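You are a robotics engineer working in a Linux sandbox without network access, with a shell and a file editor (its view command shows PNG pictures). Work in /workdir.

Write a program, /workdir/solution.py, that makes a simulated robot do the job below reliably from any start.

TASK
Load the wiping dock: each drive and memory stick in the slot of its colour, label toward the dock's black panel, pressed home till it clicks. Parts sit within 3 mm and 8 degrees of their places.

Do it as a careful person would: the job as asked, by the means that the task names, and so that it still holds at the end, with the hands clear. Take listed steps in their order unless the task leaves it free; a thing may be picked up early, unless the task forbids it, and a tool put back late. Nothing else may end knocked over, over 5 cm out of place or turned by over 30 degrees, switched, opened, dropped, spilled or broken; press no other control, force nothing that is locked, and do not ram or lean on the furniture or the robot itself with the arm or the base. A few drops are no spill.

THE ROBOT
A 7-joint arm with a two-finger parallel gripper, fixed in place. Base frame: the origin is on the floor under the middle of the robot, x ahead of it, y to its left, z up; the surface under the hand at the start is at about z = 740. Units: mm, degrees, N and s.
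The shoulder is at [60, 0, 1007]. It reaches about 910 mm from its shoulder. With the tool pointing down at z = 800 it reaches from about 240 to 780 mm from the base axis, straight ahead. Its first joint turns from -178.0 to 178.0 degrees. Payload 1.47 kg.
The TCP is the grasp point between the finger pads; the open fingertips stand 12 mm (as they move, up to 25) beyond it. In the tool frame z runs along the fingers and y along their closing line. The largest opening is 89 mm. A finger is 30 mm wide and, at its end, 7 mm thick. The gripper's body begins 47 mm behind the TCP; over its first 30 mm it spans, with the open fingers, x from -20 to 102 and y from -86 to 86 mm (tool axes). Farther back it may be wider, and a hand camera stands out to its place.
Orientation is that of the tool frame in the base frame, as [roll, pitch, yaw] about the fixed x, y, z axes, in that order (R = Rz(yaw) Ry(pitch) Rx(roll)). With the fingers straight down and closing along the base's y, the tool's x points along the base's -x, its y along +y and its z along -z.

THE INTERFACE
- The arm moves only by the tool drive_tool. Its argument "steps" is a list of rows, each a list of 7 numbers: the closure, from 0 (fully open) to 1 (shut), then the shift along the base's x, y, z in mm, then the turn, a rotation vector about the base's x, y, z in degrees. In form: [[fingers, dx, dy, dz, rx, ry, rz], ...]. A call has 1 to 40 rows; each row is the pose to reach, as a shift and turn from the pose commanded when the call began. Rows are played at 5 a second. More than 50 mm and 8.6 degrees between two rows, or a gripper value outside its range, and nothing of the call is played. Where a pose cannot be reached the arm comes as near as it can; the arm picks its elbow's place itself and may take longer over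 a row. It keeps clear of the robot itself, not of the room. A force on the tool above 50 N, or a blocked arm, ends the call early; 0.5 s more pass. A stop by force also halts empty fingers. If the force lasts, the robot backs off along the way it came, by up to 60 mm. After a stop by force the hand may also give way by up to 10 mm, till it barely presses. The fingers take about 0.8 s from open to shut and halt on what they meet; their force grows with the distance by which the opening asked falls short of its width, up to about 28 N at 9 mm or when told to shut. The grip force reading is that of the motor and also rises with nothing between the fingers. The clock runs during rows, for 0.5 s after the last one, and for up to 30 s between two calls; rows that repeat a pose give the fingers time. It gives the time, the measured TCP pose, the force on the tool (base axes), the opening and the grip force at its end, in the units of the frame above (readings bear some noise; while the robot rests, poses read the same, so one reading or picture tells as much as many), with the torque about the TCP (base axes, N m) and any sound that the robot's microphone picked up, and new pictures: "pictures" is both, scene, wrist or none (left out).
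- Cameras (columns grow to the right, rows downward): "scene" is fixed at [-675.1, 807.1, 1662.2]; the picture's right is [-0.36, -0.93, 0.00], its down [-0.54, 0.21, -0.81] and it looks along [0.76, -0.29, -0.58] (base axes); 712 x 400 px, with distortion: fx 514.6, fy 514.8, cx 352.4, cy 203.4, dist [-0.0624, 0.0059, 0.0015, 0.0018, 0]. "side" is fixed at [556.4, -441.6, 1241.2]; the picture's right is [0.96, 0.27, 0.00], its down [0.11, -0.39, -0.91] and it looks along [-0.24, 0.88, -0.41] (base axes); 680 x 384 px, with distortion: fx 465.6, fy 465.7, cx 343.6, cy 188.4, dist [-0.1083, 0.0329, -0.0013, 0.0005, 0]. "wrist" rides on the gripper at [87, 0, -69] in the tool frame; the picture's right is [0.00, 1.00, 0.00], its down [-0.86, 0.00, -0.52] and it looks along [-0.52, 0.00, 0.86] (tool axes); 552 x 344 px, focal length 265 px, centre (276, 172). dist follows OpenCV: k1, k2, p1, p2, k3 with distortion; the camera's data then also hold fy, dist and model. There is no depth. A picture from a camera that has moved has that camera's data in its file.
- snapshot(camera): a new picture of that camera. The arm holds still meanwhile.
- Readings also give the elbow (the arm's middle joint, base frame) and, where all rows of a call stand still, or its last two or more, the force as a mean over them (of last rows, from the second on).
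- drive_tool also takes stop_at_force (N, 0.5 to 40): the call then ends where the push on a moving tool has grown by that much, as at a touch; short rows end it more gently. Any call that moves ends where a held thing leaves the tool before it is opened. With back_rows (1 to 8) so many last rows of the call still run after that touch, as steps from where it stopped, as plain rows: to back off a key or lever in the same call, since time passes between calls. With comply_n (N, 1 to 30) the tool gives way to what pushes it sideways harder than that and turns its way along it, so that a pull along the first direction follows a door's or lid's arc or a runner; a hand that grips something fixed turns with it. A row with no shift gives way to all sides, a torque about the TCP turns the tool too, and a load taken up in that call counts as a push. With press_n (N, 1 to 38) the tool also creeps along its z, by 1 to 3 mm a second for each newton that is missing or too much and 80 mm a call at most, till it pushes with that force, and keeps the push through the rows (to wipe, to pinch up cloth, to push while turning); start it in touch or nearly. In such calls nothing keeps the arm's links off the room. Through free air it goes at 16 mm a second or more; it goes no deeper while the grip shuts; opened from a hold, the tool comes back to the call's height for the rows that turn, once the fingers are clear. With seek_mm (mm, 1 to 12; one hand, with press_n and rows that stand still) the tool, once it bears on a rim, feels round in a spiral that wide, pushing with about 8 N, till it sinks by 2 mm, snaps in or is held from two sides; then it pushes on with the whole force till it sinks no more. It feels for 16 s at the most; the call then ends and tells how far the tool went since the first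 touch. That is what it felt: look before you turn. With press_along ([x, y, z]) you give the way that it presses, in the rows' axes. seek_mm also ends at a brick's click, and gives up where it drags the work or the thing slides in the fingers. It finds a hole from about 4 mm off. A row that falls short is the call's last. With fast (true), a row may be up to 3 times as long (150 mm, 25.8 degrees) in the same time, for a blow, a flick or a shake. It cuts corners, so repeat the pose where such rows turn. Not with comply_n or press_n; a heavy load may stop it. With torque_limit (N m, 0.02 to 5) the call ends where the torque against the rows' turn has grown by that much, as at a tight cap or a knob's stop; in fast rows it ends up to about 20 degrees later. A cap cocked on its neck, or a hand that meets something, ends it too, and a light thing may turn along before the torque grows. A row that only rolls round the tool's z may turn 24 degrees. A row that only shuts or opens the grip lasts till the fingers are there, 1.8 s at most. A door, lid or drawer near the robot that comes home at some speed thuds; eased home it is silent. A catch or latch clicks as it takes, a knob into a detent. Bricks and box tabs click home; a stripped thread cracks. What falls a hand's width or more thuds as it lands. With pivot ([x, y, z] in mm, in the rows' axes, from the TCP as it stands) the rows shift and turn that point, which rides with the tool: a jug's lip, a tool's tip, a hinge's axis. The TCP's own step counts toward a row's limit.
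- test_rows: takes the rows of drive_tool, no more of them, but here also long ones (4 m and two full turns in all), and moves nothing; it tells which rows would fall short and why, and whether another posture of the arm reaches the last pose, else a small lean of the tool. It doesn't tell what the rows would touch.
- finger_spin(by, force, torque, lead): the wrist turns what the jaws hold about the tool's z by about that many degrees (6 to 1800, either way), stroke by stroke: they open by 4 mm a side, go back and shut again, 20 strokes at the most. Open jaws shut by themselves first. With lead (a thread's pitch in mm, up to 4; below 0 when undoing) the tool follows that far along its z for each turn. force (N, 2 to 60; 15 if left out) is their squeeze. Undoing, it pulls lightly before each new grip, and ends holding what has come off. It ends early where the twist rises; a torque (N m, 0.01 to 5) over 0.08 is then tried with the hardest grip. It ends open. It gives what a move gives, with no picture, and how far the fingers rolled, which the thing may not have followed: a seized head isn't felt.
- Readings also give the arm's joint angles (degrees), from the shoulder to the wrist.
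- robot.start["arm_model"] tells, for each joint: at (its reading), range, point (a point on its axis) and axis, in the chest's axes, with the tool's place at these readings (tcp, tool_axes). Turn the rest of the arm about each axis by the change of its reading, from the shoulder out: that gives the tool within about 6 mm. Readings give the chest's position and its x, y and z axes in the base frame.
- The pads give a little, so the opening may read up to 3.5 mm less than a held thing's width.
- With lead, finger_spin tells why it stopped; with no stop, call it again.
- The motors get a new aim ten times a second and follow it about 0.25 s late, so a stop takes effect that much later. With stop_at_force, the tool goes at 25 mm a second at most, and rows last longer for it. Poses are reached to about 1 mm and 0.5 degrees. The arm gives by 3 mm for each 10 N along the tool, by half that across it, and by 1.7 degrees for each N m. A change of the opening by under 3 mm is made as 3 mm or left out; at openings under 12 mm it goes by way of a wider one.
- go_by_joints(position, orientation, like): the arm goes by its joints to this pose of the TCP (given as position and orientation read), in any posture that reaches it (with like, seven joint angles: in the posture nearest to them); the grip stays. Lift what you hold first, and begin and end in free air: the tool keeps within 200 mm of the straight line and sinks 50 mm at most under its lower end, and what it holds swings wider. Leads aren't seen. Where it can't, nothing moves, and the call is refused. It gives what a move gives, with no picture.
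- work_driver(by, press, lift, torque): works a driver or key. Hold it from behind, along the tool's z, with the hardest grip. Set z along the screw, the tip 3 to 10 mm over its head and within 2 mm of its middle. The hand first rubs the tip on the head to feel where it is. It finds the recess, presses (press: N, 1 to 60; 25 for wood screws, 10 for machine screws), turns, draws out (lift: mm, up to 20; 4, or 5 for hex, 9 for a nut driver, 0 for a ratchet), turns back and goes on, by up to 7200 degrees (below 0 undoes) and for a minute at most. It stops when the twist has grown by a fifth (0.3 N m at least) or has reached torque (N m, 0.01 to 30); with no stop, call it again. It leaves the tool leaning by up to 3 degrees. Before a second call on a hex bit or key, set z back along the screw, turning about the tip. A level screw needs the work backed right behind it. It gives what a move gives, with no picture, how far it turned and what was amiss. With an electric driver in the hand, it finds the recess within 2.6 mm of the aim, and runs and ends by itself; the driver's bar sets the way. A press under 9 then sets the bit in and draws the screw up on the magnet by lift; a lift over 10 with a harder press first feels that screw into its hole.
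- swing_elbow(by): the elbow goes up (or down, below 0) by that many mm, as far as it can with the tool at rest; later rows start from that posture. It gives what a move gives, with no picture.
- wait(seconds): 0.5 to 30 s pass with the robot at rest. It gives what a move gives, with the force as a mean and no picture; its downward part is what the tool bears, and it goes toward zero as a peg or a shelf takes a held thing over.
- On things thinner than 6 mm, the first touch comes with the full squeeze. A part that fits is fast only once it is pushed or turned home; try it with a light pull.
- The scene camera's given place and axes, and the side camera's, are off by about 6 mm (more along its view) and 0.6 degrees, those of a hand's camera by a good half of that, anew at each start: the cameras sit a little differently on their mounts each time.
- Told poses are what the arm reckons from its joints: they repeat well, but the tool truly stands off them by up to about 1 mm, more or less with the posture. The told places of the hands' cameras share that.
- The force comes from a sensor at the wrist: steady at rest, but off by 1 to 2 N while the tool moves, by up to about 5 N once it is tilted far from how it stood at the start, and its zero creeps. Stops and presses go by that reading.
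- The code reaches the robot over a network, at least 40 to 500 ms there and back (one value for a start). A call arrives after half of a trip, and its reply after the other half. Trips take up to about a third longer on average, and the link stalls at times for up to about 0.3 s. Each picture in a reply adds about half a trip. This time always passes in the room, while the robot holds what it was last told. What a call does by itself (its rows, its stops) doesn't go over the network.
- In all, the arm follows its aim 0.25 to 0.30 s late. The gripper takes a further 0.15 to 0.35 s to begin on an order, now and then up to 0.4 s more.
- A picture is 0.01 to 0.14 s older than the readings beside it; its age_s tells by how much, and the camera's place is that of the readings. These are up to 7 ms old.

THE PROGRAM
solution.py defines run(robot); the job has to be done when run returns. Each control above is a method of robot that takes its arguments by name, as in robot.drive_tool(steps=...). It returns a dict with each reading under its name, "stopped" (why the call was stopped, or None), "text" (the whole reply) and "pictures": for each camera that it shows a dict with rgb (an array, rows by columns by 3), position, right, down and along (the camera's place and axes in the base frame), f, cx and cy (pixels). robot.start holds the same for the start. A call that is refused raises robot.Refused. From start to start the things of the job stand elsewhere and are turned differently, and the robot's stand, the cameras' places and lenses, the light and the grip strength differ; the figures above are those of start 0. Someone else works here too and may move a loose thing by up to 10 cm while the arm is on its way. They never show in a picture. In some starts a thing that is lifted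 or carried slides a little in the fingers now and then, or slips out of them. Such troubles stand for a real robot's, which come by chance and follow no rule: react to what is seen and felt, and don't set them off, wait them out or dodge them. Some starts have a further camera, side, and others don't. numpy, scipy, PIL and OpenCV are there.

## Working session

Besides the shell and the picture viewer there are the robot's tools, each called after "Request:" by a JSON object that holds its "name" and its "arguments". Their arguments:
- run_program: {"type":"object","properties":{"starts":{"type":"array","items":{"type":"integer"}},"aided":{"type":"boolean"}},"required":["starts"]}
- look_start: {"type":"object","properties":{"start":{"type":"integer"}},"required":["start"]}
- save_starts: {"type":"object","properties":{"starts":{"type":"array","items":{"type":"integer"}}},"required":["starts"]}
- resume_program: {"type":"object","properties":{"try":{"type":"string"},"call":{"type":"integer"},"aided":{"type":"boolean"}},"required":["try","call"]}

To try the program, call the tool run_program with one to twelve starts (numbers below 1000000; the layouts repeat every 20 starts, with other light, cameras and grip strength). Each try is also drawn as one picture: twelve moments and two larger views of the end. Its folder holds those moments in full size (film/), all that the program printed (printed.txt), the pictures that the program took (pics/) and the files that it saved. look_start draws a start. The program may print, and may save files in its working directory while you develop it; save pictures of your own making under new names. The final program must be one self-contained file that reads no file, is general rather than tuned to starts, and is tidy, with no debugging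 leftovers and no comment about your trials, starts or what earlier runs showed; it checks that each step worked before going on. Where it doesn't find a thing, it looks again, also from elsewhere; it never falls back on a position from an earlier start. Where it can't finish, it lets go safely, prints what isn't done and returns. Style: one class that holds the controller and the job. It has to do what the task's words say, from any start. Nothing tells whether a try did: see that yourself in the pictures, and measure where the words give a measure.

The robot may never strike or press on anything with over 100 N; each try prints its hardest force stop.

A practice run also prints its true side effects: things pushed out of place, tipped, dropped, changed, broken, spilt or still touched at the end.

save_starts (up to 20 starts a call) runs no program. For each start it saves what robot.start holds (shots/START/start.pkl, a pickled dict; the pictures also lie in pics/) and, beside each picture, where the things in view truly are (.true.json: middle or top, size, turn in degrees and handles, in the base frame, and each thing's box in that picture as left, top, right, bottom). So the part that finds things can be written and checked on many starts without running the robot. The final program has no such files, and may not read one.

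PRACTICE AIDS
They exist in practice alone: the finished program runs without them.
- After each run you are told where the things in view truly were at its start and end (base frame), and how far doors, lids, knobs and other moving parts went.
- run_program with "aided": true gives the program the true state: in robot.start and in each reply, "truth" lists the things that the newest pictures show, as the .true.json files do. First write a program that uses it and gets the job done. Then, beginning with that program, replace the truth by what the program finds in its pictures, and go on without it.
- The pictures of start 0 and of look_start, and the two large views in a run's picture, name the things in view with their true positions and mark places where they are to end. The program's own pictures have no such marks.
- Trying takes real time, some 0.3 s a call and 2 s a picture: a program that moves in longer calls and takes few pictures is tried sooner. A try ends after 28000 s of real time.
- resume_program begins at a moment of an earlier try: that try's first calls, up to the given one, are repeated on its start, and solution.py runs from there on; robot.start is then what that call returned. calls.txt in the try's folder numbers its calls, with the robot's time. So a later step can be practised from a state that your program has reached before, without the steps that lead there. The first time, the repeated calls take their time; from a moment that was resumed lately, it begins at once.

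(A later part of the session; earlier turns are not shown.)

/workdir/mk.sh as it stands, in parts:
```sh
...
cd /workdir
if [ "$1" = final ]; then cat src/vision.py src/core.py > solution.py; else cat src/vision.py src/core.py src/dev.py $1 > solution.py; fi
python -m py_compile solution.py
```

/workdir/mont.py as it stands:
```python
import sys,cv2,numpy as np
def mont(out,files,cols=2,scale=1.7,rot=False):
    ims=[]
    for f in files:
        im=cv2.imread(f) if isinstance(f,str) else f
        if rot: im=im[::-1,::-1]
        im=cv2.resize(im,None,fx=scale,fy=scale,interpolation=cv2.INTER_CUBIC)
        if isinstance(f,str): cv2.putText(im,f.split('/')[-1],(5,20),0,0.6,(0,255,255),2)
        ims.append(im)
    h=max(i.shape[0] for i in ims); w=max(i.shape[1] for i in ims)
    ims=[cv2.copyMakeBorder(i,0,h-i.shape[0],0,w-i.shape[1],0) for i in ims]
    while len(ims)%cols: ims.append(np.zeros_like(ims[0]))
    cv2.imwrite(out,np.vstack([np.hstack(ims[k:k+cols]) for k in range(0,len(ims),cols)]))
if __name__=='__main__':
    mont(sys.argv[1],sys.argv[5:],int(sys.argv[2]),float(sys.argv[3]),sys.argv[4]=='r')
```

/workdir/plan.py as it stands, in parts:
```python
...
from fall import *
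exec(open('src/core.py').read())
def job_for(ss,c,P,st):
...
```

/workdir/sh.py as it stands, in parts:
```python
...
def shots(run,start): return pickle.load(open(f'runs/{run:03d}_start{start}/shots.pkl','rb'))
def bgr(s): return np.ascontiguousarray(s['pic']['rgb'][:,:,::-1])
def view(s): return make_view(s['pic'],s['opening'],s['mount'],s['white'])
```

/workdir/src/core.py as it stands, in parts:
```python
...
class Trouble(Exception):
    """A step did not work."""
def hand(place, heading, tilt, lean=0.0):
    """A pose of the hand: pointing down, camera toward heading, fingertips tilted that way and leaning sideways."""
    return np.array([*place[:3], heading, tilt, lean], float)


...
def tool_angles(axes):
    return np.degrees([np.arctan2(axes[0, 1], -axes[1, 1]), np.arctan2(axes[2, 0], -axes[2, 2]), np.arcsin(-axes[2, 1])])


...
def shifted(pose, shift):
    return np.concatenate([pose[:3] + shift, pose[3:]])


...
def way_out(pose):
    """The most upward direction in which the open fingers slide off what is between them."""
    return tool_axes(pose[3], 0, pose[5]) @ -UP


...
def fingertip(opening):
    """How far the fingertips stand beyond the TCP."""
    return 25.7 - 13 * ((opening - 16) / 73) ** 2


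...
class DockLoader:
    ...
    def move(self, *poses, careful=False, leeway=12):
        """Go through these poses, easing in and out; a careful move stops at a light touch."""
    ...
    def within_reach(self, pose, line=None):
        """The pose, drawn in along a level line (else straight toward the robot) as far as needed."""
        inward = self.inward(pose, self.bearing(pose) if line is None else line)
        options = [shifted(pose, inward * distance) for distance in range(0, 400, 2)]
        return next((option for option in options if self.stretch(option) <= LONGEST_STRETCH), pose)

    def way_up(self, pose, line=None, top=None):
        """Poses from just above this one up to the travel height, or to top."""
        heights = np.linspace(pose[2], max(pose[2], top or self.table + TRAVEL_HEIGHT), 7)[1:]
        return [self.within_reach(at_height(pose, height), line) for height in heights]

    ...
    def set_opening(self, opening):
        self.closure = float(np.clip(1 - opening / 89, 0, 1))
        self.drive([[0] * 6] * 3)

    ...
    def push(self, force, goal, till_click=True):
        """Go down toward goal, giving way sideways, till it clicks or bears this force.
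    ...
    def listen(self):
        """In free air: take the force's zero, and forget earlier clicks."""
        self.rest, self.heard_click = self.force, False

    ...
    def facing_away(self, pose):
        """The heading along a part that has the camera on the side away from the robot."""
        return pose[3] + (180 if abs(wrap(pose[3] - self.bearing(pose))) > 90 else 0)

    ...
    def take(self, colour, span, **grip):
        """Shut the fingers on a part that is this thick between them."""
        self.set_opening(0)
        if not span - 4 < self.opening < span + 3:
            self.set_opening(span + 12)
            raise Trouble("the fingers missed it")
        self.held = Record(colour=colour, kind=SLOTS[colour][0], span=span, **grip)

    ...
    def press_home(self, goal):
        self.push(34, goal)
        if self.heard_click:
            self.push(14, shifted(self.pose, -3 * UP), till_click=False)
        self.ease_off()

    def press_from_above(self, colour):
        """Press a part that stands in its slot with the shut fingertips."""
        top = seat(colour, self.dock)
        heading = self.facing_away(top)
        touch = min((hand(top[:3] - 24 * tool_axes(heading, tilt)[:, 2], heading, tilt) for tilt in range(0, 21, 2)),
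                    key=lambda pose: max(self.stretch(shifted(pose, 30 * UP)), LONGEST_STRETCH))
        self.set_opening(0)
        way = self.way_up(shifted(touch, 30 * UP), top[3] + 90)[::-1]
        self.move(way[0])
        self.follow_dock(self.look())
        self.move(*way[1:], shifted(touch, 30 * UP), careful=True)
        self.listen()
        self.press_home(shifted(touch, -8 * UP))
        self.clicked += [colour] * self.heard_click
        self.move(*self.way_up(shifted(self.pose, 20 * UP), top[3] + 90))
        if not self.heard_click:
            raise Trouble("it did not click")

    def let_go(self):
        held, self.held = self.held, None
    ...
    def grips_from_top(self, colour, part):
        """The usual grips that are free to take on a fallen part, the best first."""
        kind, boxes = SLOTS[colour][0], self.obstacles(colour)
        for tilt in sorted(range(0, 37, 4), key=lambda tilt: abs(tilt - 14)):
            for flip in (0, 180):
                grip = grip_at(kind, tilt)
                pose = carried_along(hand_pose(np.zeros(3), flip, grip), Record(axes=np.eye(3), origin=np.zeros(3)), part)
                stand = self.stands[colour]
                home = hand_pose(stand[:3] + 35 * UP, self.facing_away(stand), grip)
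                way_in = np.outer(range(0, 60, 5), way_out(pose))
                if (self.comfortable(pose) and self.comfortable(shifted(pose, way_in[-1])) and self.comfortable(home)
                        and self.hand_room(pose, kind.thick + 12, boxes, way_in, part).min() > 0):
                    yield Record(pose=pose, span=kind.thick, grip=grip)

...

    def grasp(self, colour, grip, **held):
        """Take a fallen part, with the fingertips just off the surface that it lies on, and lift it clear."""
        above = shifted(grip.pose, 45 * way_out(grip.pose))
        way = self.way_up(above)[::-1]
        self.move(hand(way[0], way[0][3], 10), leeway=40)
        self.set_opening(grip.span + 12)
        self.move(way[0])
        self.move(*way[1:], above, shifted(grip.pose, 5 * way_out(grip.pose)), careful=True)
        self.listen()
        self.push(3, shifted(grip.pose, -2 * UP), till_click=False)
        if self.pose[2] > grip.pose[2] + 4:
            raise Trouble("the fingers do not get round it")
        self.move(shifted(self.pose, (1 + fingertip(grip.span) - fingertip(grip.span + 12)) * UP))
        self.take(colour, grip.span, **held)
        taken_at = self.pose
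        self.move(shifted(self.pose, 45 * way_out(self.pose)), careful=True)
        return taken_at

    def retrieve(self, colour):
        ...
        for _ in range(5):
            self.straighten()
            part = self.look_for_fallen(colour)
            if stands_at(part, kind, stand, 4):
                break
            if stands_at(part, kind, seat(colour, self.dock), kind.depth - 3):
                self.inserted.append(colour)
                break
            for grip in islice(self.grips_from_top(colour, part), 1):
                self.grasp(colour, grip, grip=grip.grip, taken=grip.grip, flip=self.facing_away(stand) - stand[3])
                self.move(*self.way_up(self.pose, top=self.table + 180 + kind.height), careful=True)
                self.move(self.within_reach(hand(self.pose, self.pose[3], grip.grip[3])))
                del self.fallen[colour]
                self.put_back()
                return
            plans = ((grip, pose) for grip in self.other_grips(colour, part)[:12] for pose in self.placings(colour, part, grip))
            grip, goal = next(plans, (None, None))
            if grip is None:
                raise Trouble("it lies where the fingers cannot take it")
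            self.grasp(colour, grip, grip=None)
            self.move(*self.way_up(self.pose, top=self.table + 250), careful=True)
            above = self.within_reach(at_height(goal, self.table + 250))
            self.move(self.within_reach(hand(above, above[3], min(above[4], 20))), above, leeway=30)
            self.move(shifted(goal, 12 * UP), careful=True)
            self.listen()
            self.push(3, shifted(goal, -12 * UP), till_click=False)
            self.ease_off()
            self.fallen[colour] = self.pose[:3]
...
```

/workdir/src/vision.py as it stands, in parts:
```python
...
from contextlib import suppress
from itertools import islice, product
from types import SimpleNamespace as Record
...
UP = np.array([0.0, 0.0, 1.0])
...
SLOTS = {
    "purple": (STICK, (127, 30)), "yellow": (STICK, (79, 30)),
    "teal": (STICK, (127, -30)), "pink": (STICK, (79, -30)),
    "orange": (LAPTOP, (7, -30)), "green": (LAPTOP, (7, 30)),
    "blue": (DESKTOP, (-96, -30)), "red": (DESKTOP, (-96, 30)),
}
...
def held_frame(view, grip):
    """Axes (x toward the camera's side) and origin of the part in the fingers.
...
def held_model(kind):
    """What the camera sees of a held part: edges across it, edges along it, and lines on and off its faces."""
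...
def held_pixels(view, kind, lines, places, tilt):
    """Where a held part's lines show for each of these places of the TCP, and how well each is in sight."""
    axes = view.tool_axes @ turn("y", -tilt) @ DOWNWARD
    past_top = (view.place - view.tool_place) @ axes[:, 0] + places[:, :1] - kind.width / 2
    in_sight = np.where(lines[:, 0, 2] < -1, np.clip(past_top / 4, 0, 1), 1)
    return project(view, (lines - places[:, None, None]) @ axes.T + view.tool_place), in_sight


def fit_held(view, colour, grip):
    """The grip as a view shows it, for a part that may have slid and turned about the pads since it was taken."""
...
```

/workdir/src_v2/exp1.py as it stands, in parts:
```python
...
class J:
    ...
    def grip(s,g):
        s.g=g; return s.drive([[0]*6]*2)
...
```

```bash
cd /workdir && python - <<'EOF'
import re
p='src/core.py'; s=open(p).read()
def rep(a,b,n=1):
    global s
    assert s.count(a)==n,(a,s.count(a)); s=s.replace(a,b)
rep('''    return np.degrees([np.arctan2(axes[0, 1], -axes[1, 1]), np.arctan2(axes[2, 0], -axes[2, 2]), np.arcsin(-axes[2, 1])])''',
'''    """Heading, tilt and lean of a hand with these axes."""
    return np.degrees([np.arctan2(axes[0, 1], -axes[1, 1]), np.arctan2(axes[2, 0], -axes[2, 2]),
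                       np.arcsin(np.clip(-axes[2, 1], -1, 1))])''')
rep('''    def grasp(self, colour, grip, **held):
        """Take a fallen part, with the fingertips just off the surface that it lies on, and lift it clear."""
        above = shifted(grip.pose, 45 * way_out(grip.pose))
        way = self.way_up(above)[::-1]
        self.move(hand(way[0], way[0][3], 10), leeway=40)
        self.set_opening(grip.span + 12)
        self.move(way[0])
        self.move(*way[1:], above, shifted(grip.pose, 5 * way_out(grip.pose)), careful=True)
        self.listen()
        self.push(3, shifted(grip.pose, -2 * UP), till_click=False)
        if self.pose[2] > grip.pose[2] + 4:
            raise Trouble("the fingers do not get round it")
        self.move(shifted(self.pose, (1 + fingertip(grip.span) - fingertip(grip.span + 12)) * UP))
        self.take(colour, grip.span, **held)
        taken_at = self.pose
        self.move(shifted(self.pose, 45 * way_out(self.pose)), careful=True)
        return taken_at
''','''    def grasp(self, colour, pose, span, **grip):
        """Take a fallen part, with the fingertips just off the surface that it lies on, and lift it clear."""
        above = shifted(pose, 45 * way_out(pose))
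        way = self.way_up(above)[::-1]
        self.move(hand(way[0], way[0][3], 10), leeway=40)
        self.set_opening(span + 12)
        self.move(way[0])
        self.move(*way[1:], above, shifted(pose, 5 * way_out(pose)), careful=True)
        self.listen()
        self.push(3, shifted(pose, -2 * UP), till_click=False)
        if self.pose[2] > pose[2] + 4:
            raise Trouble("the fingers do not get round it")
        self.move(shifted(self.pose, (1 + fingertip(span) - fingertip(span + 12)) * UP))
        self.take(colour, span, **grip)
        self.move(shifted(self.pose, 45 * way_out(self.pose)), careful=True)
''')
rep('''            for grip in islice(self.grips_from_top(colour, part), 1):
                self.grasp(colour, grip, grip=grip.grip, taken=grip.grip, flip=self.facing_away(stand) - stand[3])
                self.move(*self.way_up(self.pose, top=self.table + 180 + kind.height), careful=True)
                self.move(self.within_reach(hand(self.pose, self.pose[3], grip.grip[3])))
''','''            pose, grip = next(self.grips_from_top(colour, part), (None, None))
            if grip is not None:
                self.grasp(colour, pose, kind.thick, grip=grip, taken=grip, flip=self.facing_away(stand) - stand[3])
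                self.move(*self.way_up(self.pose, top=self.table + 180 + kind.height), careful=True)
                self.move(self.within_reach(hand(self.pose, self.pose[3], grip[3])))
''')
rep('yield Record(pose=pose, span=kind.thick, grip=grip)','yield pose, grip')
rep('self.grasp(colour, grip, grip=None)','self.grasp(colour, grip.pose, grip.span, grip=None)')
rep('''        self.press_home(shifted(touch, -8 * UP))
        self.clicked += [colour] * self.heard_click
        self.move(*self.way_up(shifted(self.pose, 20 * UP), top[3] + 90))
        if not self.heard_click:
            raise Trouble("it did not click")
''','''        self.press_home(shifted(touch, -8 * UP))
        home = self.heard_click or abs(self.pose[2] - touch[2]) < 2
        self.clicked += [colour] * home
        self.move(*self.way_up(shifted(self.pose, 20 * UP), top[3] + 90))
        if not home:
            raise Trouble("it does not go home")
''')
open(p,'w').write(s)
p='src/vision.py'; s=open(p).read()
rep('from itertools import islice, product','from itertools import product')
open(p,'w').write(s)
EOF
./mk.sh; cat plan.py; cat lg.sh tr.sh
```

```text
# offline: plan the retrieval for the recorded drops
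from fall import *
exec(open('src/core.py').read())
def job_for(ss,c,P,st):
    j=DockLoader(Record(start=pickle.load(open(f'shots/{st}/start.pkl','rb')))); j.dock=ss[0]['dock']; j.table=j.dock[2]-62; j.inserted=ss[0]['loaded']; j.can_reach=lambda *a:True
    T=[]
    for f in glob.glob(f'shots/{st}/pics/*.true.json'):
        x=json.load(open(f)); x=x if isinstance(x,list) else x['things']
        T+=[t for t in x if not any(t['centre']==u['centre'] for u in T)]
    T=[t for t in json.load(open(f'shots/{st}/pics/000_scene.true.json'))['things' if 0 else slice(None)] if t['name'] in KN] if 0 else T
    for col,(k,_) in SLOTS.items():
        f=find_standing(j.without_dock([view(s) for s in shots(10,st) if s['tag'].endswith(('locate','survey'))][:7]),col,j.table,j.dock,450)
        if f: j.stands[col]=f.pose
    j.fallen={c:P}; return j
def test2(a):
    name,c,P,foot,ss=a; st=int(name.replace(c,'')); j=job_for(ss,c,P,st); k=SLOTS[c][0]; V=[view(s) for s in ss]
    for v in V: hide(v,placed(box_corners(k.rim[0]/2+1.5,k.rim[1]/2+1.5,0,0)+[*SLOTS[c][1],0],j.dock))
    part=find_fallen(V,c,P,100+k.height,j.table,j.obstacles(c))
    if not part: return name+' none'
    if stands_at(part,k,j.stands[c],4): return name+' in holder'
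    t=time.time()
    for g in j.grips_from_top(c,part): return f'{name} top {g.pose.round()} {g.grip[3]}'
    G=j.other_grips(c,part)
    for g in G[:12]:
        for p in j.placings(c,part,g): return f'{name} {len(G)} grips {"stand" if g.stands_up else "lay"} span {g.span} cost {g.cost:.1f} {g.pose.round()} -> {p.round()} {time.time()-t:.1f}s'
    return f'{name} {len(G)} grips, no plan {time.time()-t:.1f}s'
if __name__=='__main__':
    J=[d for d in drops(int(sys.argv[1]),map(int,sys.argv[2].split(','))) if len(sys.argv)<4 or d[0] in sys.argv[3:]]
    for r in Pool(2).map(test2,J): print(r.replace('. ',' ').replace('  ',' '))
#!/bin/sh
# lg.sh run start from to
awk -v a=$3 -v b=$4 '$1+0==$1 {n=$1} n>=a && n<=b' runs/$1_start$2/log.txt | sed 's/work\///; s/_load2\///; s/np.float[0-9]*//g; s/np.int64//g; s/array//g; s/, / /g; s/\.0\b//g; s/ T \[[^]]*\]//; s/  */ /g' | cut -c1-${5:-190}
#!/bin/sh
# tr.sh run start pattern before after : log lines round the first match
f=runs/$1_start$2/log.txt; n=$(grep -n -m1 "$3" $f | cut -d: -f1)
sed -n "$((n-$4)),$((n+$5))p" $f | sed 's/work\///; s/_load2\///; s/np.float[0-9]*//g; s/np.int64//g; s/array//g; s/, / /g; s/\.0\b//g; s/ T \[[^]]*\]//; s/ J \[[^]]*\]//; s/.mount.: ([^)]*)//; s/  */ /g' | cut -c1-${6:-170}
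```

Request:
{"name": "run_program", "arguments": {"starts": [0,13,18,11,16,19], "aided": true}}

```text
start 0: the program ran to its end; ended at 1033 s after 596 calls; force stops 0; side effects: none; picture: runs/012_start0/film.png
truly, at the start (base frame, mm): wiping dock middle [336.0, 468.0, 771.0], turned 132.0 degrees; desktop drive middle [99.0, 660.0, 823.0], turned 62.0 degrees; desktop drive middle [161.0, 627.0, 823.0], turned -118.0 degrees; laptop drive middle [546.0, 250.0, 800.0], turned -151.0 degrees; laptop drive middle [575.0, 198.0, 800.0], turned 29.0 degrees; memory stick middle [504.0, 141.0, 786.0], turned -151.0 degrees; memory stick middle [460.0, 219.0, 786.0], turned 29.0 degrees; memory stick middle [526.0, 101.0, 786.0], turned 29.0 degrees; memory stick middle [482.0, 180.0, 786.0], turned -151.0 degrees; drive holder middle [130.0, 643.0, 755.0], turned -28.0 degrees; dock leaflet middle [332.0, 768.0, 873.0], turned -43.0 degrees
truly, at the end (base frame, mm): wiping dock middle [336.0, 468.0, 771.0], turned 132.0 degrees; desktop drive middle [377.0, 377.0, 836.0], turned 132.0 degrees; desktop drive middle [422.0, 417.0, 836.0], turned 131.0 degrees; laptop drive middle [308.0, 454.0, 824.0], turned 132.0 degrees; laptop drive middle [353.0, 494.0, 824.0], turned 132.0 degrees; memory stick middle [260.0, 508.0, 818.0], turned 132.0 degrees; memory stick middle [229.0, 544.0, 818.0], turned 132.0 degrees; memory stick middle [305.0, 548.0, 818.0], turned 131.0 degrees; memory stick middle [273.0, 584.0, 818.0], turned 131.0 degrees; mailer leaflet middle [650.0, 452.0, 873.0], turned 135.0 degrees; stick holder middle [544.0, 193.0, 755.0], turned -61.0 degrees
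truly, parts that move: mailer tuck flap turns from 90 (shut) to 0 (open) degrees: -0 at the start, -0 to -0 on the way, -0 at the end
purple: it slipped out of the fingers
All eight parts clicked home.
t 1033.0 calls 596

start 13: the program ran to its end; ended at 1004 s after 623 calls; force stops 0; side effects: none; picture: runs/012_start13/film.png
truly, at the start (base frame, mm): wiping dock middle [280.0, 455.0, 771.0], turned -59.0 degrees; desktop drive middle [37.0, 739.0, 823.0], turned 80.0 degrees; desktop drive middle [106.0, 727.0, 823.0], turned -100.0 degrees; laptop drive middle [539.0, 303.0, 800.0], turned -149.0 degrees; laptop drive middle [570.0, 251.0, 800.0], turned 31.0 degrees; memory stick middle [501.0, 192.0, 786.0], turned -149.0 degrees; memory stick middle [454.0, 269.0, 786.0], turned 31.0 degrees; memory stick middle [524.0, 153.0, 786.0], turned 31.0 degrees; memory stick middle [477.0, 231.0, 786.0], turned -149.0 degrees; stick holder middle [539.0, 244.0, 755.0], turned -59.0 degrees
truly, at the end (base frame, mm): wiping dock middle [280.0, 455.0, 771.0], turned -59.0 degrees; desktop drive middle [257.0, 552.0, 836.0], turned -60.0 degrees; desktop drive middle [206.0, 522.0, 836.0], turned -59.0 degrees; laptop drive middle [310.0, 464.0, 824.0], turned -59.0 degrees; laptop drive middle [258.0, 433.0, 824.0], turned -59.0 degrees; memory stick middle [347.0, 402.0, 818.0], turned -60.0 degrees; memory stick middle [371.0, 361.0, 818.0], turned -59.0 degrees; memory stick middle [295.0, 371.0, 818.0], turned -59.0 degrees; memory stick middle [319.0, 330.0, 818.0], turned -59.0 degrees; dock leaflet middle [303.0, 814.0, 873.0], turned -48.0 degrees; drive holder middle [72.0, 735.0, 755.0], turned -10.0 degrees
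truly, parts that move: mailer tuck flap turns from 90 (shut) to 0 (open) degrees: -0 at the start, -0 to -0 on the way, -0 at the end
red: the hand was stopped on its way
All eight parts clicked home.
t 1004.1 calls 623

start 18: the program ran to its end; ended at 3502 s after 2306 calls; force stops 0; side effects: none; picture: runs/012_start18/film.png
truly, at the start (base frame, mm): wiping dock middle [336.0, 468.0, 771.0], turned -48.0 degrees; desktop drive middle [109.0, 727.0, 823.0], turned 31.0 degrees; desktop drive middle [144.0, 667.0, 823.0], turned -149.0 degrees; laptop drive middle [549.0, 279.0, 800.0], turned -127.0 degrees; laptop drive middle [597.0, 243.0, 800.0], turned 53.0 degrees; memory stick middle [555.0, 162.0, 786.0], turned -127.0 degrees; memory stick middle [483.0, 216.0, 786.0], turned 53.0 degrees; memory stick middle [591.0, 135.0, 786.0], turned 53.0 degrees; memory stick middle [519.0, 189.0, 786.0], turned -127.0 degrees; stick holder middle [571.0, 225.0, 755.0], turned -37.0 degrees
truly, at the end (base frame, mm): wiping dock middle [336.0, 468.0, 771.0], turned -48.0 degrees; desktop drive middle [295.0, 559.0, 836.0], turned -49.0 degrees; desktop drive middle [250.0, 520.0, 836.0], turned -49.0 degrees; laptop drive middle [363.0, 482.0, 824.0], turned -49.0 degrees; laptop drive middle [319.0, 443.0, 824.0], turned -49.0 degrees; memory stick middle [411.0, 428.0, 818.0], turned -48.0 degrees; memory stick middle [443.0, 393.0, 818.0], turned -49.0 degrees; memory stick middle [588.0, 132.0, 798.0], turned -129.0 degrees; memory stick middle [398.0, 353.0, 818.0], turned -48.0 degrees; dock leaflet middle [349.0, 781.0, 873.0], turned -51.0 degrees; drive holder middle [127.0, 696.0, 755.0], turned -60.0 degrees
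truly, parts that move: mailer tuck flap turns from 90 (shut) to 0 (open) degrees: -0 at the start, -0 to -0 on the way, -0 at the end; mailer right lid wing turns from 90 (shut) to 0 (open) degrees: 0 at the start, 0 to 0 on the way, 0 at the end
pink: it does not go into its slot
pink: it does not go back into its holder
pink: it does not go back into its holder
orange: it did not come out of its holder
pink: it does not go back into its holder
pink: it does not go back into its holder
pink: it does not go back into its holder
Not done: pink memory stick
t 3502.3 calls 2306

start 11: the program ran to its end; ended at 1002 s after 656 calls; force stops 0; side effects: none; picture: runs/012_start11/film.png
truly, at the start (base frame, mm): wiping dock middle [390.0, 490.0, 771.0], turned -41.0 degrees; desktop drive middle [162.0, 746.0, 823.0], turned 48.0 degrees; desktop drive middle [214.0, 699.0, 823.0], turned -132.0 degrees; laptop drive middle [571.0, 289.0, 800.0], turned -146.0 degrees; laptop drive middle [605.0, 240.0, 800.0], turned 34.0 degrees; memory stick middle [539.0, 177.0, 786.0], turned -146.0 degrees; memory stick middle [488.0, 251.0, 786.0], turned 34.0 degrees; memory stick middle [564.0, 140.0, 786.0], turned 34.0 degrees; memory stick middle [513.0, 214.0, 786.0], turned -146.0 degrees; stick holder middle [574.0, 231.0, 755.0], turned -56.0 degrees; mailer leaflet middle [685.0, 487.0, 873.0], turned 135.0 degrees
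truly, at the end (base frame, mm): wiping dock middle [390.0, 490.0, 771.0], turned -41.0 degrees; desktop drive middle [337.0, 575.0, 836.0], turned -41.0 degrees; desktop drive middle [298.0, 529.0, 836.0], turned -41.0 degrees; laptop drive middle [415.0, 508.0, 824.0], turned -41.0 degrees; laptop drive middle [377.0, 462.0, 824.0], turned -41.0 degrees; memory stick middle [470.0, 461.0, 818.0], turned -40.0 degrees; memory stick middle [506.0, 430.0, 818.0], turned -40.0 degrees; memory stick middle [431.0, 415.0, 818.0], turned -40.0 degrees; memory stick middle [468.0, 384.0, 818.0], turned -41.0 degrees; dock leaflet middle [374.0, 806.0, 873.0], turned -47.0 degrees; drive holder middle [188.0, 722.0, 755.0], turned -42.0 degrees
truly, parts that move: mailer tuck flap turns from 90 (shut) to 0 (open) degrees: -0 at the start, -0 to -0 on the way, -0 at the end
yellow: it does not go into its slot
All eight parts clicked home.
t 1001.8 calls 656

start 16: the program ran to its end; ended at 779 s after 449 calls; force stops 0; side effects: none; picture: runs/012_start16/film.png
truly, at the start (base frame, mm): wiping dock middle [290.0, 467.0, 771.0], turned 127.0 degrees; desktop drive middle [96.0, 740.0, 823.0], turned 30.0 degrees; desktop drive middle [131.0, 680.0, 823.0], turned -150.0 degrees; laptop drive middle [516.0, 295.0, 800.0], turned -145.0 degrees; laptop drive middle [551.0, 246.0, 800.0], turned 35.0 degrees; memory stick middle [486.0, 182.0, 786.0], turned -145.0 degrees; memory stick middle [434.0, 255.0, 786.0], turned 35.0 degrees; memory stick middle [512.0, 145.0, 786.0], turned 35.0 degrees; memory stick middle [460.0, 218.0, 786.0], turned -145.0 degrees; drive holder middle [113.0, 710.0, 755.0], turned -60.0 degrees;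 dock leaflet middle [340.0, 764.0, 873.0], turned -45.0 degrees
truly, at the end (base frame, mm): wiping dock middle [290.0, 467.0, 771.0], turned 127.0 degrees; desktop drive middle [324.0, 373.0, 836.0], turned 127.0 degrees; desktop drive middle [371.0, 410.0, 836.0], turned 127.0 degrees; laptop drive middle [261.0, 455.0, 824.0], turned 127.0 degrees; laptop drive middle [309.0, 492.0, 824.0], turned 127.0 degrees; memory stick middle [217.0, 512.0, 818.0], turned 128.0 degrees; memory stick middle [188.0, 550.0, 818.0], turned 127.0 degrees; memory stick middle [265.0, 549.0, 818.0], turned 127.0 degrees; memory stick middle [236.0, 586.0, 818.0], turned 127.0 degrees; stick holder middle [520.0, 237.0, 755.0], turned -55.0 degrees; mailer leaflet middle [650.0, 452.0, 873.0], turned 135.0 degrees
truly, parts that move: mailer tuck flap turns from 90 (shut) to 0 (open) degrees: -0 at the start, -0 to -0 on the way, -0 at the end
All eight parts clicked home.
t 778.8 calls 449

start 19: the program ran to its end; ended at 787 s after 455 calls; force stops 0; side effects: none; picture: runs/012_start19/film.png
truly, at the start (base frame, mm): wiping dock middle [331.0, 535.0, 771.0], turned 146.0 degrees; desktop drive middle [117.0, 738.0, 823.0], turned 55.0 degrees; desktop drive middle [174.0, 697.0, 823.0], turned -125.0 degrees; laptop drive middle [597.0, 375.0, 800.0], turned -144.0 degrees; laptop drive middle [632.0, 326.0, 800.0], turned 36.0 degrees; memory stick middle [568.0, 261.0, 786.0], turned -144.0 degrees; memory stick middle [515.0, 334.0, 786.0], turned 36.0 degrees; memory stick middle [594.0, 225.0, 786.0], turned 36.0 degrees; memory stick middle [541.0, 298.0, 786.0], turned -144.0 degrees; drive holder middle [146.0, 717.0,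 755.0], turned -35.0 degrees
truly, at the end (base frame, mm): wiping dock middle [331.0, 535.0, 771.0], turned 146.0 degrees; desktop drive middle [393.0, 457.0, 836.0], turned 146.0 degrees; desktop drive middle [427.0, 506.0, 836.0], turned 146.0 degrees; laptop drive middle [308.0, 515.0, 824.0], turned 146.0 degrees; laptop drive middle [342.0, 565.0, 824.0], turned 146.0 degrees; memory stick middle [249.0, 556.0, 818.0], turned 146.0 degrees; memory stick middle [209.0, 583.0, 818.0], turned 146.0 degrees; memory stick middle [283.0, 605.0, 818.0], turned 145.0 degrees; memory stick middle [242.0, 633.0, 818.0], turned 146.0 degrees; mailer leaflet middle [685.0, 558.0, 873.0], turned 135.0 degrees; stick holder middle [602.0, 316.0, 755.0], turned -54.0 degrees
truly, parts that move: mailer tuck flap turns from 90 (shut) to 0 (open) degrees: -0 at the start, -0 to -0 on the way, -0 at the end
All eight parts clicked home.
t 787.0 calls 455
```

```bash
cd /workdir && grep -n "=====\|TROUBLE" runs/012_start18/log.txt | head -40; ./tr.sh 012 18 "===== pink" 0 75 175
```

```text
34:===== purple
106:===== yellow
164:===== teal
216:===== pink
350:TROUBLE pink it does not go into its slot
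419:===== pink
778:TROUBLE pink it does not go back into its holder
917:===== pink
1243:TROUBLE pink it does not go back into its holder
1378:===== green
1441:===== orange
1472:TROUBLE orange it did not come out of its holder
1475:===== orange
1537:===== pink
1707:TROUBLE pink it does not go back into its holder
1843:===== pink
2016:TROUBLE pink it does not go back into its holder
2163:===== pink
2336:TROUBLE pink it does not go back into its holder
2481:===== blue
2551:===== red
===== pink
165 299.9 pick/set_opening 3 [396.8 350.2 1084.8] [179.9 -13.6 132] F [-0.1 0.4 0.1] op 28.1 0.1 
166 304.3 pick/locate/move 18 [480.5 154.8 1044.4] [179.9 -20.1 53.3] F [0.1 0.8 0.3] op 28.1 0.1 
167 SNAP 32 pick/locate 
168 307 pick/locate/move 8 [641.6 35.8 1044] [-179.9 -20 53.4] F [-0.3 0.8 0.4] op 28.1 0.1 
169 SNAP 33 pick/locate 
 > fit_dock [] {'pose': ([336.03 467.73 801.62 -48.49]) 'support': (115) 'in_view': (117)} 0.2s
 > fit_dock [] {'pose': ([336.22 467.54 801.62 -48.52]) 'support': 0 'in_view': (0)} 0.2s
 > find_standing ['pink'] {'pose': ([591.18 135.02 813.62 52.68]) 'share': (0.76) 'fill': (0.91) 'quality': (0.69)} 0.1s
 > label_evidence ['pink'] 1.9319152813501308 0.0s
170 309.5 pick/move 5 [590.9 135.2 1085.2] [-179.8 -14 52.7] F [-0.3 0.8 0.4] op 28.1 0 
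171 310.9 pick/move 3 [590.8 134.7 1046.8] [179.9 -14 52.8] F [-0.5 0.8 0.4] op 28.1 0.1 
172 SNAP 34 pick 
173 313.6 pick/move 8 [591 134.7 859] [179.9 -14 52.8] F [-0.3 1 0.7] op 28.1 0.1 
174 SNAP 35 pick 
175 315.2 pick/move 2 [591.7 135.2 848.7] [179.9 -14 50.2] F [-0.4 0.6 0.2] op 28.1 0.1 
176 318 pick/move 9 [591.7 134.6 803.4] [179.9 -14 50.7] F [-0.4 0.7 0.7] op 28.1 0.1 
177 320 pick/take/set_opening 3 [591.4 134.7 803.2] [-179.9 -14.5 50.7] F [-0.4 0.7 0.3] op 9.2 27.7 
178 322.1 lift/move 6 [591.3 135.2 830.7] [-179.8 -13.4 50.7] F [0.2 1 0.2] op 9.2 28.1 
179 SNAP 36 lift/measure_grip [([592 135 814] 50 2 [786 842])]
 > fit_held ['pink'] {'grip': ([ 0.64 0.07 -10.18 10.02]) 'score': (0.83)} 0.6s
180 324.1 lift/move 2 [591.3 135 830.9] [-179.8 -13.4 50.6] F [-0.3 0.7 0.2] op 9.2 28.1 
181 329.8 carry/move 20 [578.3 146.7 916.4] [180 -13.6 33.9] F [-0.4 0.2 0.5] op 9.2 27.8 
182 334.7 carry/move 20 [534 190.2 916.5] [-179.8 -13.9 -26.2] F [-0.4 0.4 0.4] op 9.2 27.7 
183 339.2 carry/move 17 [478.1 242.5 916] [-179.8 -13.9 -48.3] F [0 0.5 0.6] op 9.2 27.8 
184 SNAP 37 carry/measure_grip [([479 242 896] -49 2 [868 924])]
 > fit_held ['pink'] {'grip': ([ 1.2 0.28 -6.54 14.95]) 'score': (0.78)} 0.4s
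 > fit_dock [] {'pose': ([336.22 467.54 801.62 -48.52]) 'support': 0 'in_view': (3)} 0.1s
185 345.7 carry/move 20 [393.7 320.9 920] [-179.8 -14.6 -48.8] F [-0.3 0.2 0.2] op 9.2 28.1 
186 350.7 carry/move 18 [344.4 367.2 876] [179.7 -14.8 -48.7] F [-0.4 0.3 0.7] op 9.2 27.8 
187 351.9 insert/move 2 [344.9 368.5 876.2] [-180 -15.3 -48.3] F [-0.4 0.5 0.5] op 9.2 28.2 
188 SNAP 38 insert/measure_grip [([345 368 856] -49 1 [828 884])]
 > fit_held ['pink'] {'grip': ([ 1.09 -0.02 -6.67 15.17]) 'score': (0.75)} 0.8s
 > fit_dock [] {'pose': ([335.73 467.06 801.62 -48.49]) 'support': (78) 'in_view': (78)} 0.2s
189 355.2 insert/enter/move 6 [365.8 386.5 871.3] [-179.7 -15.1 -48.4] F [-0.6 0.2 0.6] op 9.2 27.7 
190 356.2 insert/enter/push 1 [366.2 387.4 868.3] [-179.7 -15.1 -48.4] F [-0.9 0.7 0.7] op 9.2 27.9 
191 357.2 insert/enter/push 1 [366.1 387.3 865.4] [-179.7 -15.1 -48.4] F [-0.5 0.6 0.5] op 9.2 1.3 
192 358.1 insert/enter/push 1 [366.3 387.5 863.7] [-179.7 -15 -48.4] F [-0.8 -0.2 3.9] op 9.2 28.3 
193 359.1 insert/enter/push 1 [366.3 387.8 862.5] [-179.8 -15 -48.4] F [-1.4 -0.9 6.3] op 9.2 27.6 
194 360 insert/enter/push 1 [366.3 387.5 861.1] [-179.6 -15 -48.5] F [-1.2 -1.4 8.9] op 8.8 27.8 
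195 360.9 insert/enter/push 1 [366.5 387.6 861] [-179.7 -14.9 -48.4] F [-1.7 -2.3 11.6] op 8.8 28.1 
196 361.8 insert/enter/ease_off 1 [366.3 387.3 861] [-179.4 -14.9 -48.5] F [0.1 1.7 3.4] op 8.8 28.2 
197 363 insert/enter/move 2 [365.9 385.7 879.1] [-179.9 -15.1 -48.8] F [-0.2 0.3 0.2] op 9.2 27.8 
198 365.1 insert/move 6 [343.8 367.6 876] [-179.9 -15.1 -48.4] F [-0.3 0.3 0.3] op 9.2 28.2 
199 SNAP 39 insert/measure_grip [([340 372 839] -49 12 [809 868])]
 > fit_held ['pink'] {'grip': ([ 0.19 -0.09 -3.97 12.26]) 'score': (0.67)} 0.5s
 > fit_dock [] {'pose': ([335.84 466.99 801.62 -48.5 ]) 'support': (82) 'in_view': (82)} 0.1s
200 368.4 insert/enter/move 6 [365.7 387.6 873.7] [180 -12.3 -48.4] F [-0.5 0.5 0.6] op 9.2 27.9 
201 369.3 insert/enter/push 1 [366 387.9 870.5] [180 -12.3 -48.4] F [-0.6 0.3 0.2] op 9.2 27.9 
202 370.2 insert/enter/push 1 [366.1 387.9 867.2] [180 -12.3 -48.4] F [-0.7 0.4 0.2] op 9.2 27.6 
203 371.2 insert/enter/push 1 [366.3 388.1 867.2] [-179.9 -12.2 -48.4] F [-0.9 -0.4 4] op 8.8 27.5 
204 372.2 insert/enter/push 1 [366.4 388.1 867.1] [-179.9 -12.1 -48.4] F [-1.8 -1.6 9.3] op 8.8 28.1 
205 373.1 insert/enter/push 1 [366.5 388.3 867.1] [-179.9 -12.2 -48.5] F [-1.6 -3.1 13.1] op 8.8 27.9 
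206 374 insert/enter/ease_off 1 [365.9 387.8 867.1] [-179.5 -12.2 -48.5] F [0.8 1.3 3.3] op 8.8 28.5 
207 375.2 insert/enter/move 2 [364.9 386.5 885.2] [-180 -12.3 -48.4] F [-0.7 0 0.5] op 8.8 27.4 
208 377.3 insert/move 6 [343.4 368.1 879.4] [-180 -12.3 -48.4] F [-0.4 0.4 0.7] op 8.8 27.7 
209 SNAP 40 insert/measure_grip [([338 374 842] -48 9 [813 872])]
 > fit_held ['pink'] {'grip': ([ 0.33 -0.09 -3.81 12.28]) 'score': (0.69)} 0.4s
 > fit_dock [] {'pose': ([335.85 466.92 801.62 -48.52]) 'support': (89) 'in_view': (89)} 0.1s
210 380.5 insert/enter/move 7 [367.3 385.5 873.5] [-180 -12.3 -48.4] F [-0.6 0.1 0.4] op 8.8 28.3 
211 381.4 insert/enter/push 1 [367.4 385.2 870] [-180 -12.3 -48.4] F [-0.6 0.2 0.2] op 8.8 27.8 
212 382.5 insert/enter/push 1 [367.4 385.6 866.9] [-180 -12.3 -48.4] F [-0.3 0.4 0.4] op 8.8 27.7 
213 383.5 insert/enter/push 1 [368.1 386 864.9] [-179.8 -12.3 -48.4] F [0.4 0.7 2.1] op 8.8 27.7 
214 384.5 insert/enter/push 1 [368.5 385.8 863.8] [-179.9 -12.3 -48.4] F [0.5 -0.3 4.4] op 8.8 27.7 
215 385.4 insert/enter/push 1 [368.6 385.6 861] [-179.9 -12.3 -48.4] F [0.1 -0.6 5] op 8.8 28.4 
216 386.3 insert/enter/push 1 [368.9 385.5 860] [-180 -12.2 -48.4] F [-0.8 -2.2 9.5] op 8.8 28.5 
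217 387.3 insert/enter/push 1 [368.8 385.3 860] [-179.9 -12.1 -48.5] F [-1 -1.6 11.4] op 8.8 27.7 
218 388.2 insert/enter/ease_off 1 [368.6 385.2 860] [-179.7 -12.1 -48.5] F [0.9 2.1 2.6] op 8.8 27.6 
219 389.4 insert/enter/move 2 [368 384.8 878.2] [179.9 -12.3 -48.8] F [-0.2 0.5 0.4] op 9.2 28 
220 391.5 insert/move 7 [343.8 367.5 879.9] [179.9 -12.2 -48.4] F [0 0.3 0.1] op 9.2 28.2 
221 SNAP 41 insert/measure_grip [([339 373 843] -49 8 [814 872])]
 > fit_held ['pink'] {'grip': ([ 0.29 -0.16 -3.84 12.36]) 'score': (0.68)} 0.5s
 > fit_dock [] {'pose': ([335.79 466.94 801.62 -48.52]) 'support': (88) 'in_view': (88)} 0.1s
222 394.6 insert/enter/move 7 [364 389.4 873.8] [179.9 -12.3 -48.4] F [-0.8 0.2 0.3] op 8.8 28.3 
223 395.6 insert/enter/push 1 [364.1 389.4 870.2] [179.9 -12.3 -48.4] F [-0.6 0.1 0.2] op 8.8 28.5 
224 396.6 insert/enter/push 1 [364 389.7 867.4] [179.9 -12.3 -48.4] F [-0.6 0.1 0.6] op 8.8 28 
```

```bash
cd /workdir && cat sh.py; cat held.py; ./lg.sh 012 18 100 164 170 | grep -v "push\|move " 
```

```text
import sys,pickle,time,glob; sys.path.insert(0,'src')
from vision import *
from mont import mont
np.set_printoptions(linewidth=200,suppress=True,precision=2)
TC=['red','blue','green','orange','yellow','purple','pink','teal']
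def shots(run,start): return pickle.load(open(f'runs/{run:03d}_start{start}/shots.pkl','rb'))
def bgr(s): return np.ascontiguousarray(s['pic']['rgb'][:,:,::-1])
def view(s): return make_view(s['pic'],s['opening'],s['mount'],s['white'])
from sh import *
from multiprocessing import Pool
def truth_of(s):
    k=SLOTS[s['held']['colour']][0]
    T=[t for t in (s['truth'] or []) if t['name']==k.name and np.hypot(*(np.array(t['centre'][:2])-s['pose'][:2]))<25 and abs(t['centre'][2]-s['pose'][2])<110]
    return T[0] if T else None
def test(a):
    name,s=a; c=s['held']['colour']; k=SLOTS[c][0]; v=view(s); t=truth_of(s); g0=s['held'].get('taken',s['held']['grip'])
    f=fit_held(v,c,g0); ax,o=held_frame(v,f.grip); cen=o-ax[:,2]*k.height/2
    e=(cen-t['centre'])@ax if t else np.zeros(3); tl=np.degrees(np.arccos(ax[2,2]))
    im=cv2.resize(bgr(s)[60:344,196:356],None,fx=3,fy=3,interpolation=cv2.INTER_CUBIC)
    for p in f.pixels.reshape(-1,2): cv2.circle(im,tuple(((p-[196,60]+.5)*3).astype(int)),1,(0,255,255),-1)
    cv2.putText(im,name,(5,25),0,0.9,(0,0,255),2)
    return Record(name=name,c=c,k=k.name,tag=s['tag'].split('/')[-1],d=f.grip-g0,t0=g0[3],e=e,et=tl-(t['tilt'] if t else 0),tt=t and t['tilt'],f=f,im=im)
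def show(r): print(r.name,r.c,r.tag,'d',r.d.round(1),'t0',r.t0,'err',r.e.round(1),'tilt %s %+.1f'%(r.tt,r.et),'sc %.2f b %.2f'%(r.f.score,r.f.bias))
if __name__=='__main__':
    J=[]
    for run in sys.argv[1:]:
      for d in sorted(glob.glob(f'runs/{run}_start*')):
        S=pickle.load(open(d+'/shots.pkl','rb'))
        for i,s in enumerate(S):
            if s['held'] and s['tag'].split('/')[-1]!='pick' and S[i-1]['tag'].split('/')[-1]!='enter' and truth_of(s) and not '007_start2' in d: J.append((d[5:8]+'/'+d.split('start')[1]+'/'+str(i),s))
    t=time.time(); R=Pool(8).map(test,J); print(len(R),time.time()-t)
    bad=[r for r in R if abs(r.e[0])>2 or abs(r.e[2])>3 or abs(r.et)>2]
    for k in (STICK,LAPTOP,DESKTOP):
      for tag in sorted({r.tag for r in R}):
        G=[r for r in R if r.k==k.name and r.tag==tag and not any(r is b for b in bad)]
        if G: print(k.name,tag,len(G),'err',np.mean([r.e for r in G],0),np.std([r.e for r in G],0),'d',np.median([r.d for r in G],0),'sd tilt %.2f'%np.std([r.et for r in G]),'sc %.2f b %.2f'%(min(r.f.score for r in G),np.mean([r.f.bias for r in G])),np.mean([r.f.misses for r in G],0).round(1))
    for r in bad[:24]: show(r)
    print('bad',len(bad))
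    big=[r for r in R if abs(r.d[2])>10 or abs(r.d[3])>6]
    mont('pics/a.png',[r.im for r in (bad+big)[:12]],6,0.6)
116 215.7 insert/press_home/ease_off 1 [411.4 427.3 834.8] [179.2 -14.1 131.9] F [2.9 2.9 5.1] op 8.8 28.2 J [78 -36 39 -112] 
117 216.6 insert/press_home/ease_off 1 [411.5 427.3 834.8] [179.4 -14.2 131.8] F [2.4 3.2 2.3] op 8.8 27.6 J [78 -36 39 -112] 
118 217.6 insert/press_home/ease_off 1 [411.5 427.3 834.8] [179.5 -14.2 131.8] F [2.2 3.1 2.2] op 8.8 28.3 J [78 -36 39 -112] 
119 218.5 insert/press_home/ease_off 1 [411.6 427.4 834.8] [179.6 -14.2 131.8] F [1.4 1.2 3.3] op 8.8 27.7 J [78 -36 39 -111] 
120 220.3 insert/let_go/set_opening 3 [410.4 426.7 833.2] [179.9 -14.6 131.7] F [-0.5 0.3 0.4] op 18 0.1 J [77 -36 40 -112] 
===== teal
124 232.3 straighten 0 [377.5 386.8 1132.4] [-180 -20.1 50.8] F [-0.6 0.3 0.9] op 18 0.2 J [49 1 0 0] 
125 234.1 pick/set_opening 3 [377.7 386.8 1132.3] [-180 -20.1 50.8] F [-0.8 0.4 0.5] op 28.1 0.1 J [49 1 0 0] 
127 SNAP 25 pick/locate 
129 SNAP 26 pick/locate 
 > fit_dock [] {'pose': ([336.07 467.52 801.62 -48.5 ]) 'support': (181) 'in_view': (200)} 0.2s
 > fit_dock [] {'pose': ([335.95 467.57 801.62 -48.42]) 'support': (45) 'in_view': (45)} 0.2s
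 > find_standing ['teal'] {'pose': ([519.08 188.83 813.62 53.93]) 'share': (0.59) 'fill': (0.56) 'quality': (0.33)} 0.0s
 > label_evidence ['teal'] -1.5308482995366348 0.0s
132 SNAP 27 pick 
134 SNAP 28 pick 
137 252.2 pick/take/set_opening 3 [519.2 188.1 803.8] [180 -13.7 53.1] F [-0.9 0.3 0.7] op 9.2 28.3 J [44 -23 32 -58] 
139 SNAP 29 lift/measure_grip [([520 190 812] -127 1 [784 841])]
 > fit_held ['teal'] {'grip': ([ 0.38 0.17 -9.97 7.24]) 'score': (0.83)} 0.3s
143 SNAP 30 carry/measure_grip [([451 257 855] -49 0 [827 883])]
 > fit_held ['teal'] {'grip': ([ 0.7 -0.38 -9.85 13.64]) 'score': (0.8)} 0.5s
 > fit_dock [] {'pose': ([336.35 467.61 801.62 -48.57]) 'support': (22) 'in_view': (22)} 0.1s
146 SNAP 31 insert/measure_grip [([375 333 855] -49 0 [827 883])]
 > fit_held ['teal'] {'grip': ([ -0.16 -0.4 -11.4 14.03]) 'score': (0.77)} 0.5s
 > fit_dock [] {'pose': ([336.22 467.54 801.62 -48.52]) 'support': (107) 'in_view': (107)} 0.1s
161 290.7 insert/press_home/ease_off 1 [398.1 351.9 835.6] [179.5 -13.9 131.6] F [1.2 2.2 2.6] op 8.8 27.6 J [52 -11 24 -107] 
162 292.5 insert/let_go/set_opening 3 [396.3 350 833.7] [179.9 -13.6 132] F [-0.1 0.4 0.2] op 18 0.1 J [52 -11 23 -108] 
===== pink
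```

```bash
cd /workdir && cat > hv.py <<'EOF'
# hv.py run start idx... : enlarged held-part views with the fitted model
from sh import *
def draw(s,name,grip=None):
    v=view(s); c=s['held']['colour']; k=SLOTS[c][0]
    f=fit_held(v,c,s['held']['taken']) if grip is None else Record(grip=grip,score=0)
    ax,o=held_frame(v,f.grip)
    im=cv2.resize(bgr(s)[100:344,206:346],None,fx=3,fy=3,interpolation=cv2.INTER_CUBIC)
    m=held_model(k); px=held_pixels(v,k,np.concatenate([m.across,m.along]),f.grip[None,:3],f.grip[3])[0]
    for p in px.reshape(-1,2): cv2.circle(im,tuple(((p-[206,100]+.5)*3).astype(int)),1,(0,255,255),-1)
    cv2.putText(im,name+' %.2f'%f.score,(5,25),0,0.8,(0,0,255),2); print(name,f.grip.round(1),round(f.score,2))
    return im
if __name__=='__main__':
    S=shots(int(sys.argv[1]),int(sys.argv[2])); I=[int(i) for i in sys.argv[3:]]
    mont('pics/a.png',[draw(S[i],str(i)) for i in I],len(I),min(1,3.6/len(I)))
EOF
python hv.py 12 18 36 38 39 40; grep -n "SNAP.*\[(" runs/012_start18/log.txt | sed 's/work\///; s/_load2\///' | sed -n 10,40p | cut -c1-130
```

```text
36 [  0.6   0.1 -10.2  10. ] 0.83
38 [ 1.1 -0.  -6.7 15.2] 0.75
39 [ 0.2 -0.1 -4.  12.3] 0.67
40 [ 0.3 -0.1 -3.8 12.3] 0.69
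235:179 SNAP 36 lift/measure_grip [([592.0, 135.0, 814.0], 50.0, 2, [786.0, 842.0])]
241:184 SNAP 37 carry/measure_grip [([479.0, 242.0, 896.0], -49.0, 2, [868.0, 924.0])]
247:188 SNAP 38 insert/measure_grip [([345.0, 368.0, 856.0], -49.0, 1, [828.0, 884.0])]
260:199 SNAP 39 insert/measure_grip [([340.0, 372.0, 839.0], -49.0, 12, [809.0, 868.0])]
272:209 SNAP 40 insert/measure_grip [([338.0, 374.0, 842.0], -48.0, 9, [813.0, 872.0])]
286:221 SNAP 41 insert/measure_grip [([339.0, 373.0, 843.0], -49.0, 8, [814.0, 872.0])]
298:231 SNAP 42 insert/measure_grip [([338.0, 374.0, 842.0], -48.0, 8, [813.0, 871.0])]
311:242 SNAP 43 insert/measure_grip [([338.0, 373.0, 842.0], -49.0, 9, [812.0, 871.0])]
322:251 SNAP 44 insert/measure_grip [([338.0, 373.0, 842.0], -48.0, 9, [813.0, 871.0])]
337:264 SNAP 45 insert/measure_grip [([338.0, 374.0, 842.0], -49.0, 8, [813.0, 871.0])]
354:278 SNAP 46 recover/put_back/carry/measure_grip [([462.0, 279.0, 842.0], -48.0, 8, [812.0, 871.0])]
359:282 SNAP 47 recover/put_back/measure_grip [([584.0, 126.0, 799.0], 51.0, 5, [771.0, 828.0])]
369:291 SNAP 48 recover/put_back/measure_grip [([583.0, 128.0, 817.0], 51.0, 5, [788.0, 845.0])]
379:300 SNAP 49 recover/put_back/measure_grip [([578.0, 120.0, 813.0], 51.0, 7, [784.0, 842.0])]
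389:309 SNAP 50 recover/put_back/measure_grip [([583.0, 127.0, 813.0], 51.0, 0, [785.0, 841.0])]
400:319 SNAP 51 recover/put_back/measure_grip [([581.0, 124.0, 813.0], 51.0, 1, [785.0, 842.0])]
411:329 SNAP 52 recover/put_back/measure_grip [([581.0, 127.0, 814.0], 51.0, 5, [785.0, 843.0])]
640:527 SNAP 74 retrieve/put_back/carry/measure_grip [([462.0, 303.0, 903.0], -28.0, 0, [875.0, 931.0])]
647:532 SNAP 75 retrieve/put_back/measure_grip [([591.0, 134.0, 818.0], -129.0, 0, [790.0, 846.0])]
665:549 SNAP 76 retrieve/put_back/measure_grip [([589.0, 133.0, 817.0], -129.0, 6, [788.0, 846.0])]
683:566 SNAP 77 retrieve/put_back/measure_grip [([588.0, 132.0, 817.0], -129.0, 4, [788.0, 845.0])]
699:581 SNAP 78 retrieve/put_back/measure_grip [([588.0, 134.0, 815.0], -129.0, 7, [786.0, 844.0])]
717:598 SNAP 79 retrieve/put_back/measure_grip [([587.0, 132.0, 818.0], -129.0, 5, [789.0, 846.0])]
734:614 SNAP 80 retrieve/put_back/measure_grip [([585.0, 133.0, 813.0], -129.0, 8, [784.0, 842.0])]
750:629 SNAP 81 retrieve/put_back/measure_grip [([591.0, 132.0, 816.0], -129.0, 5, [787.0, 845.0])]
765:643 SNAP 82 retrieve/put_back/measure_grip [([591.0, 135.0, 817.0], -129.0, 24, [788.0, 847.0])]
781:657 SNAP 83 recover/put_back/carry/measure_grip [([587.0, 130.0, 847.0], -129.0, 0, [819.0, 875.0])]
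785:659 SNAP 84 recover/put_back/measure_grip [([592.0, 136.0, 823.0], -129.0, 0, [795.0, 851.0])]
799:672 SNAP 85 recover/put_back/measure_grip [([589.0, 134.0, 816.0], -129.0, 6, [787.0, 845.0])]
815:687 SNAP 86 recover/put_back/measure_grip [([586.0, 131.0, 815.0], -129.0, 27, [786.0, 845.0])]
829:700 SNAP 87 recover/put_back/measure_grip [([590.0, 135.0, 816.0], -130.0, 0, [788.0, 844.0])]
```

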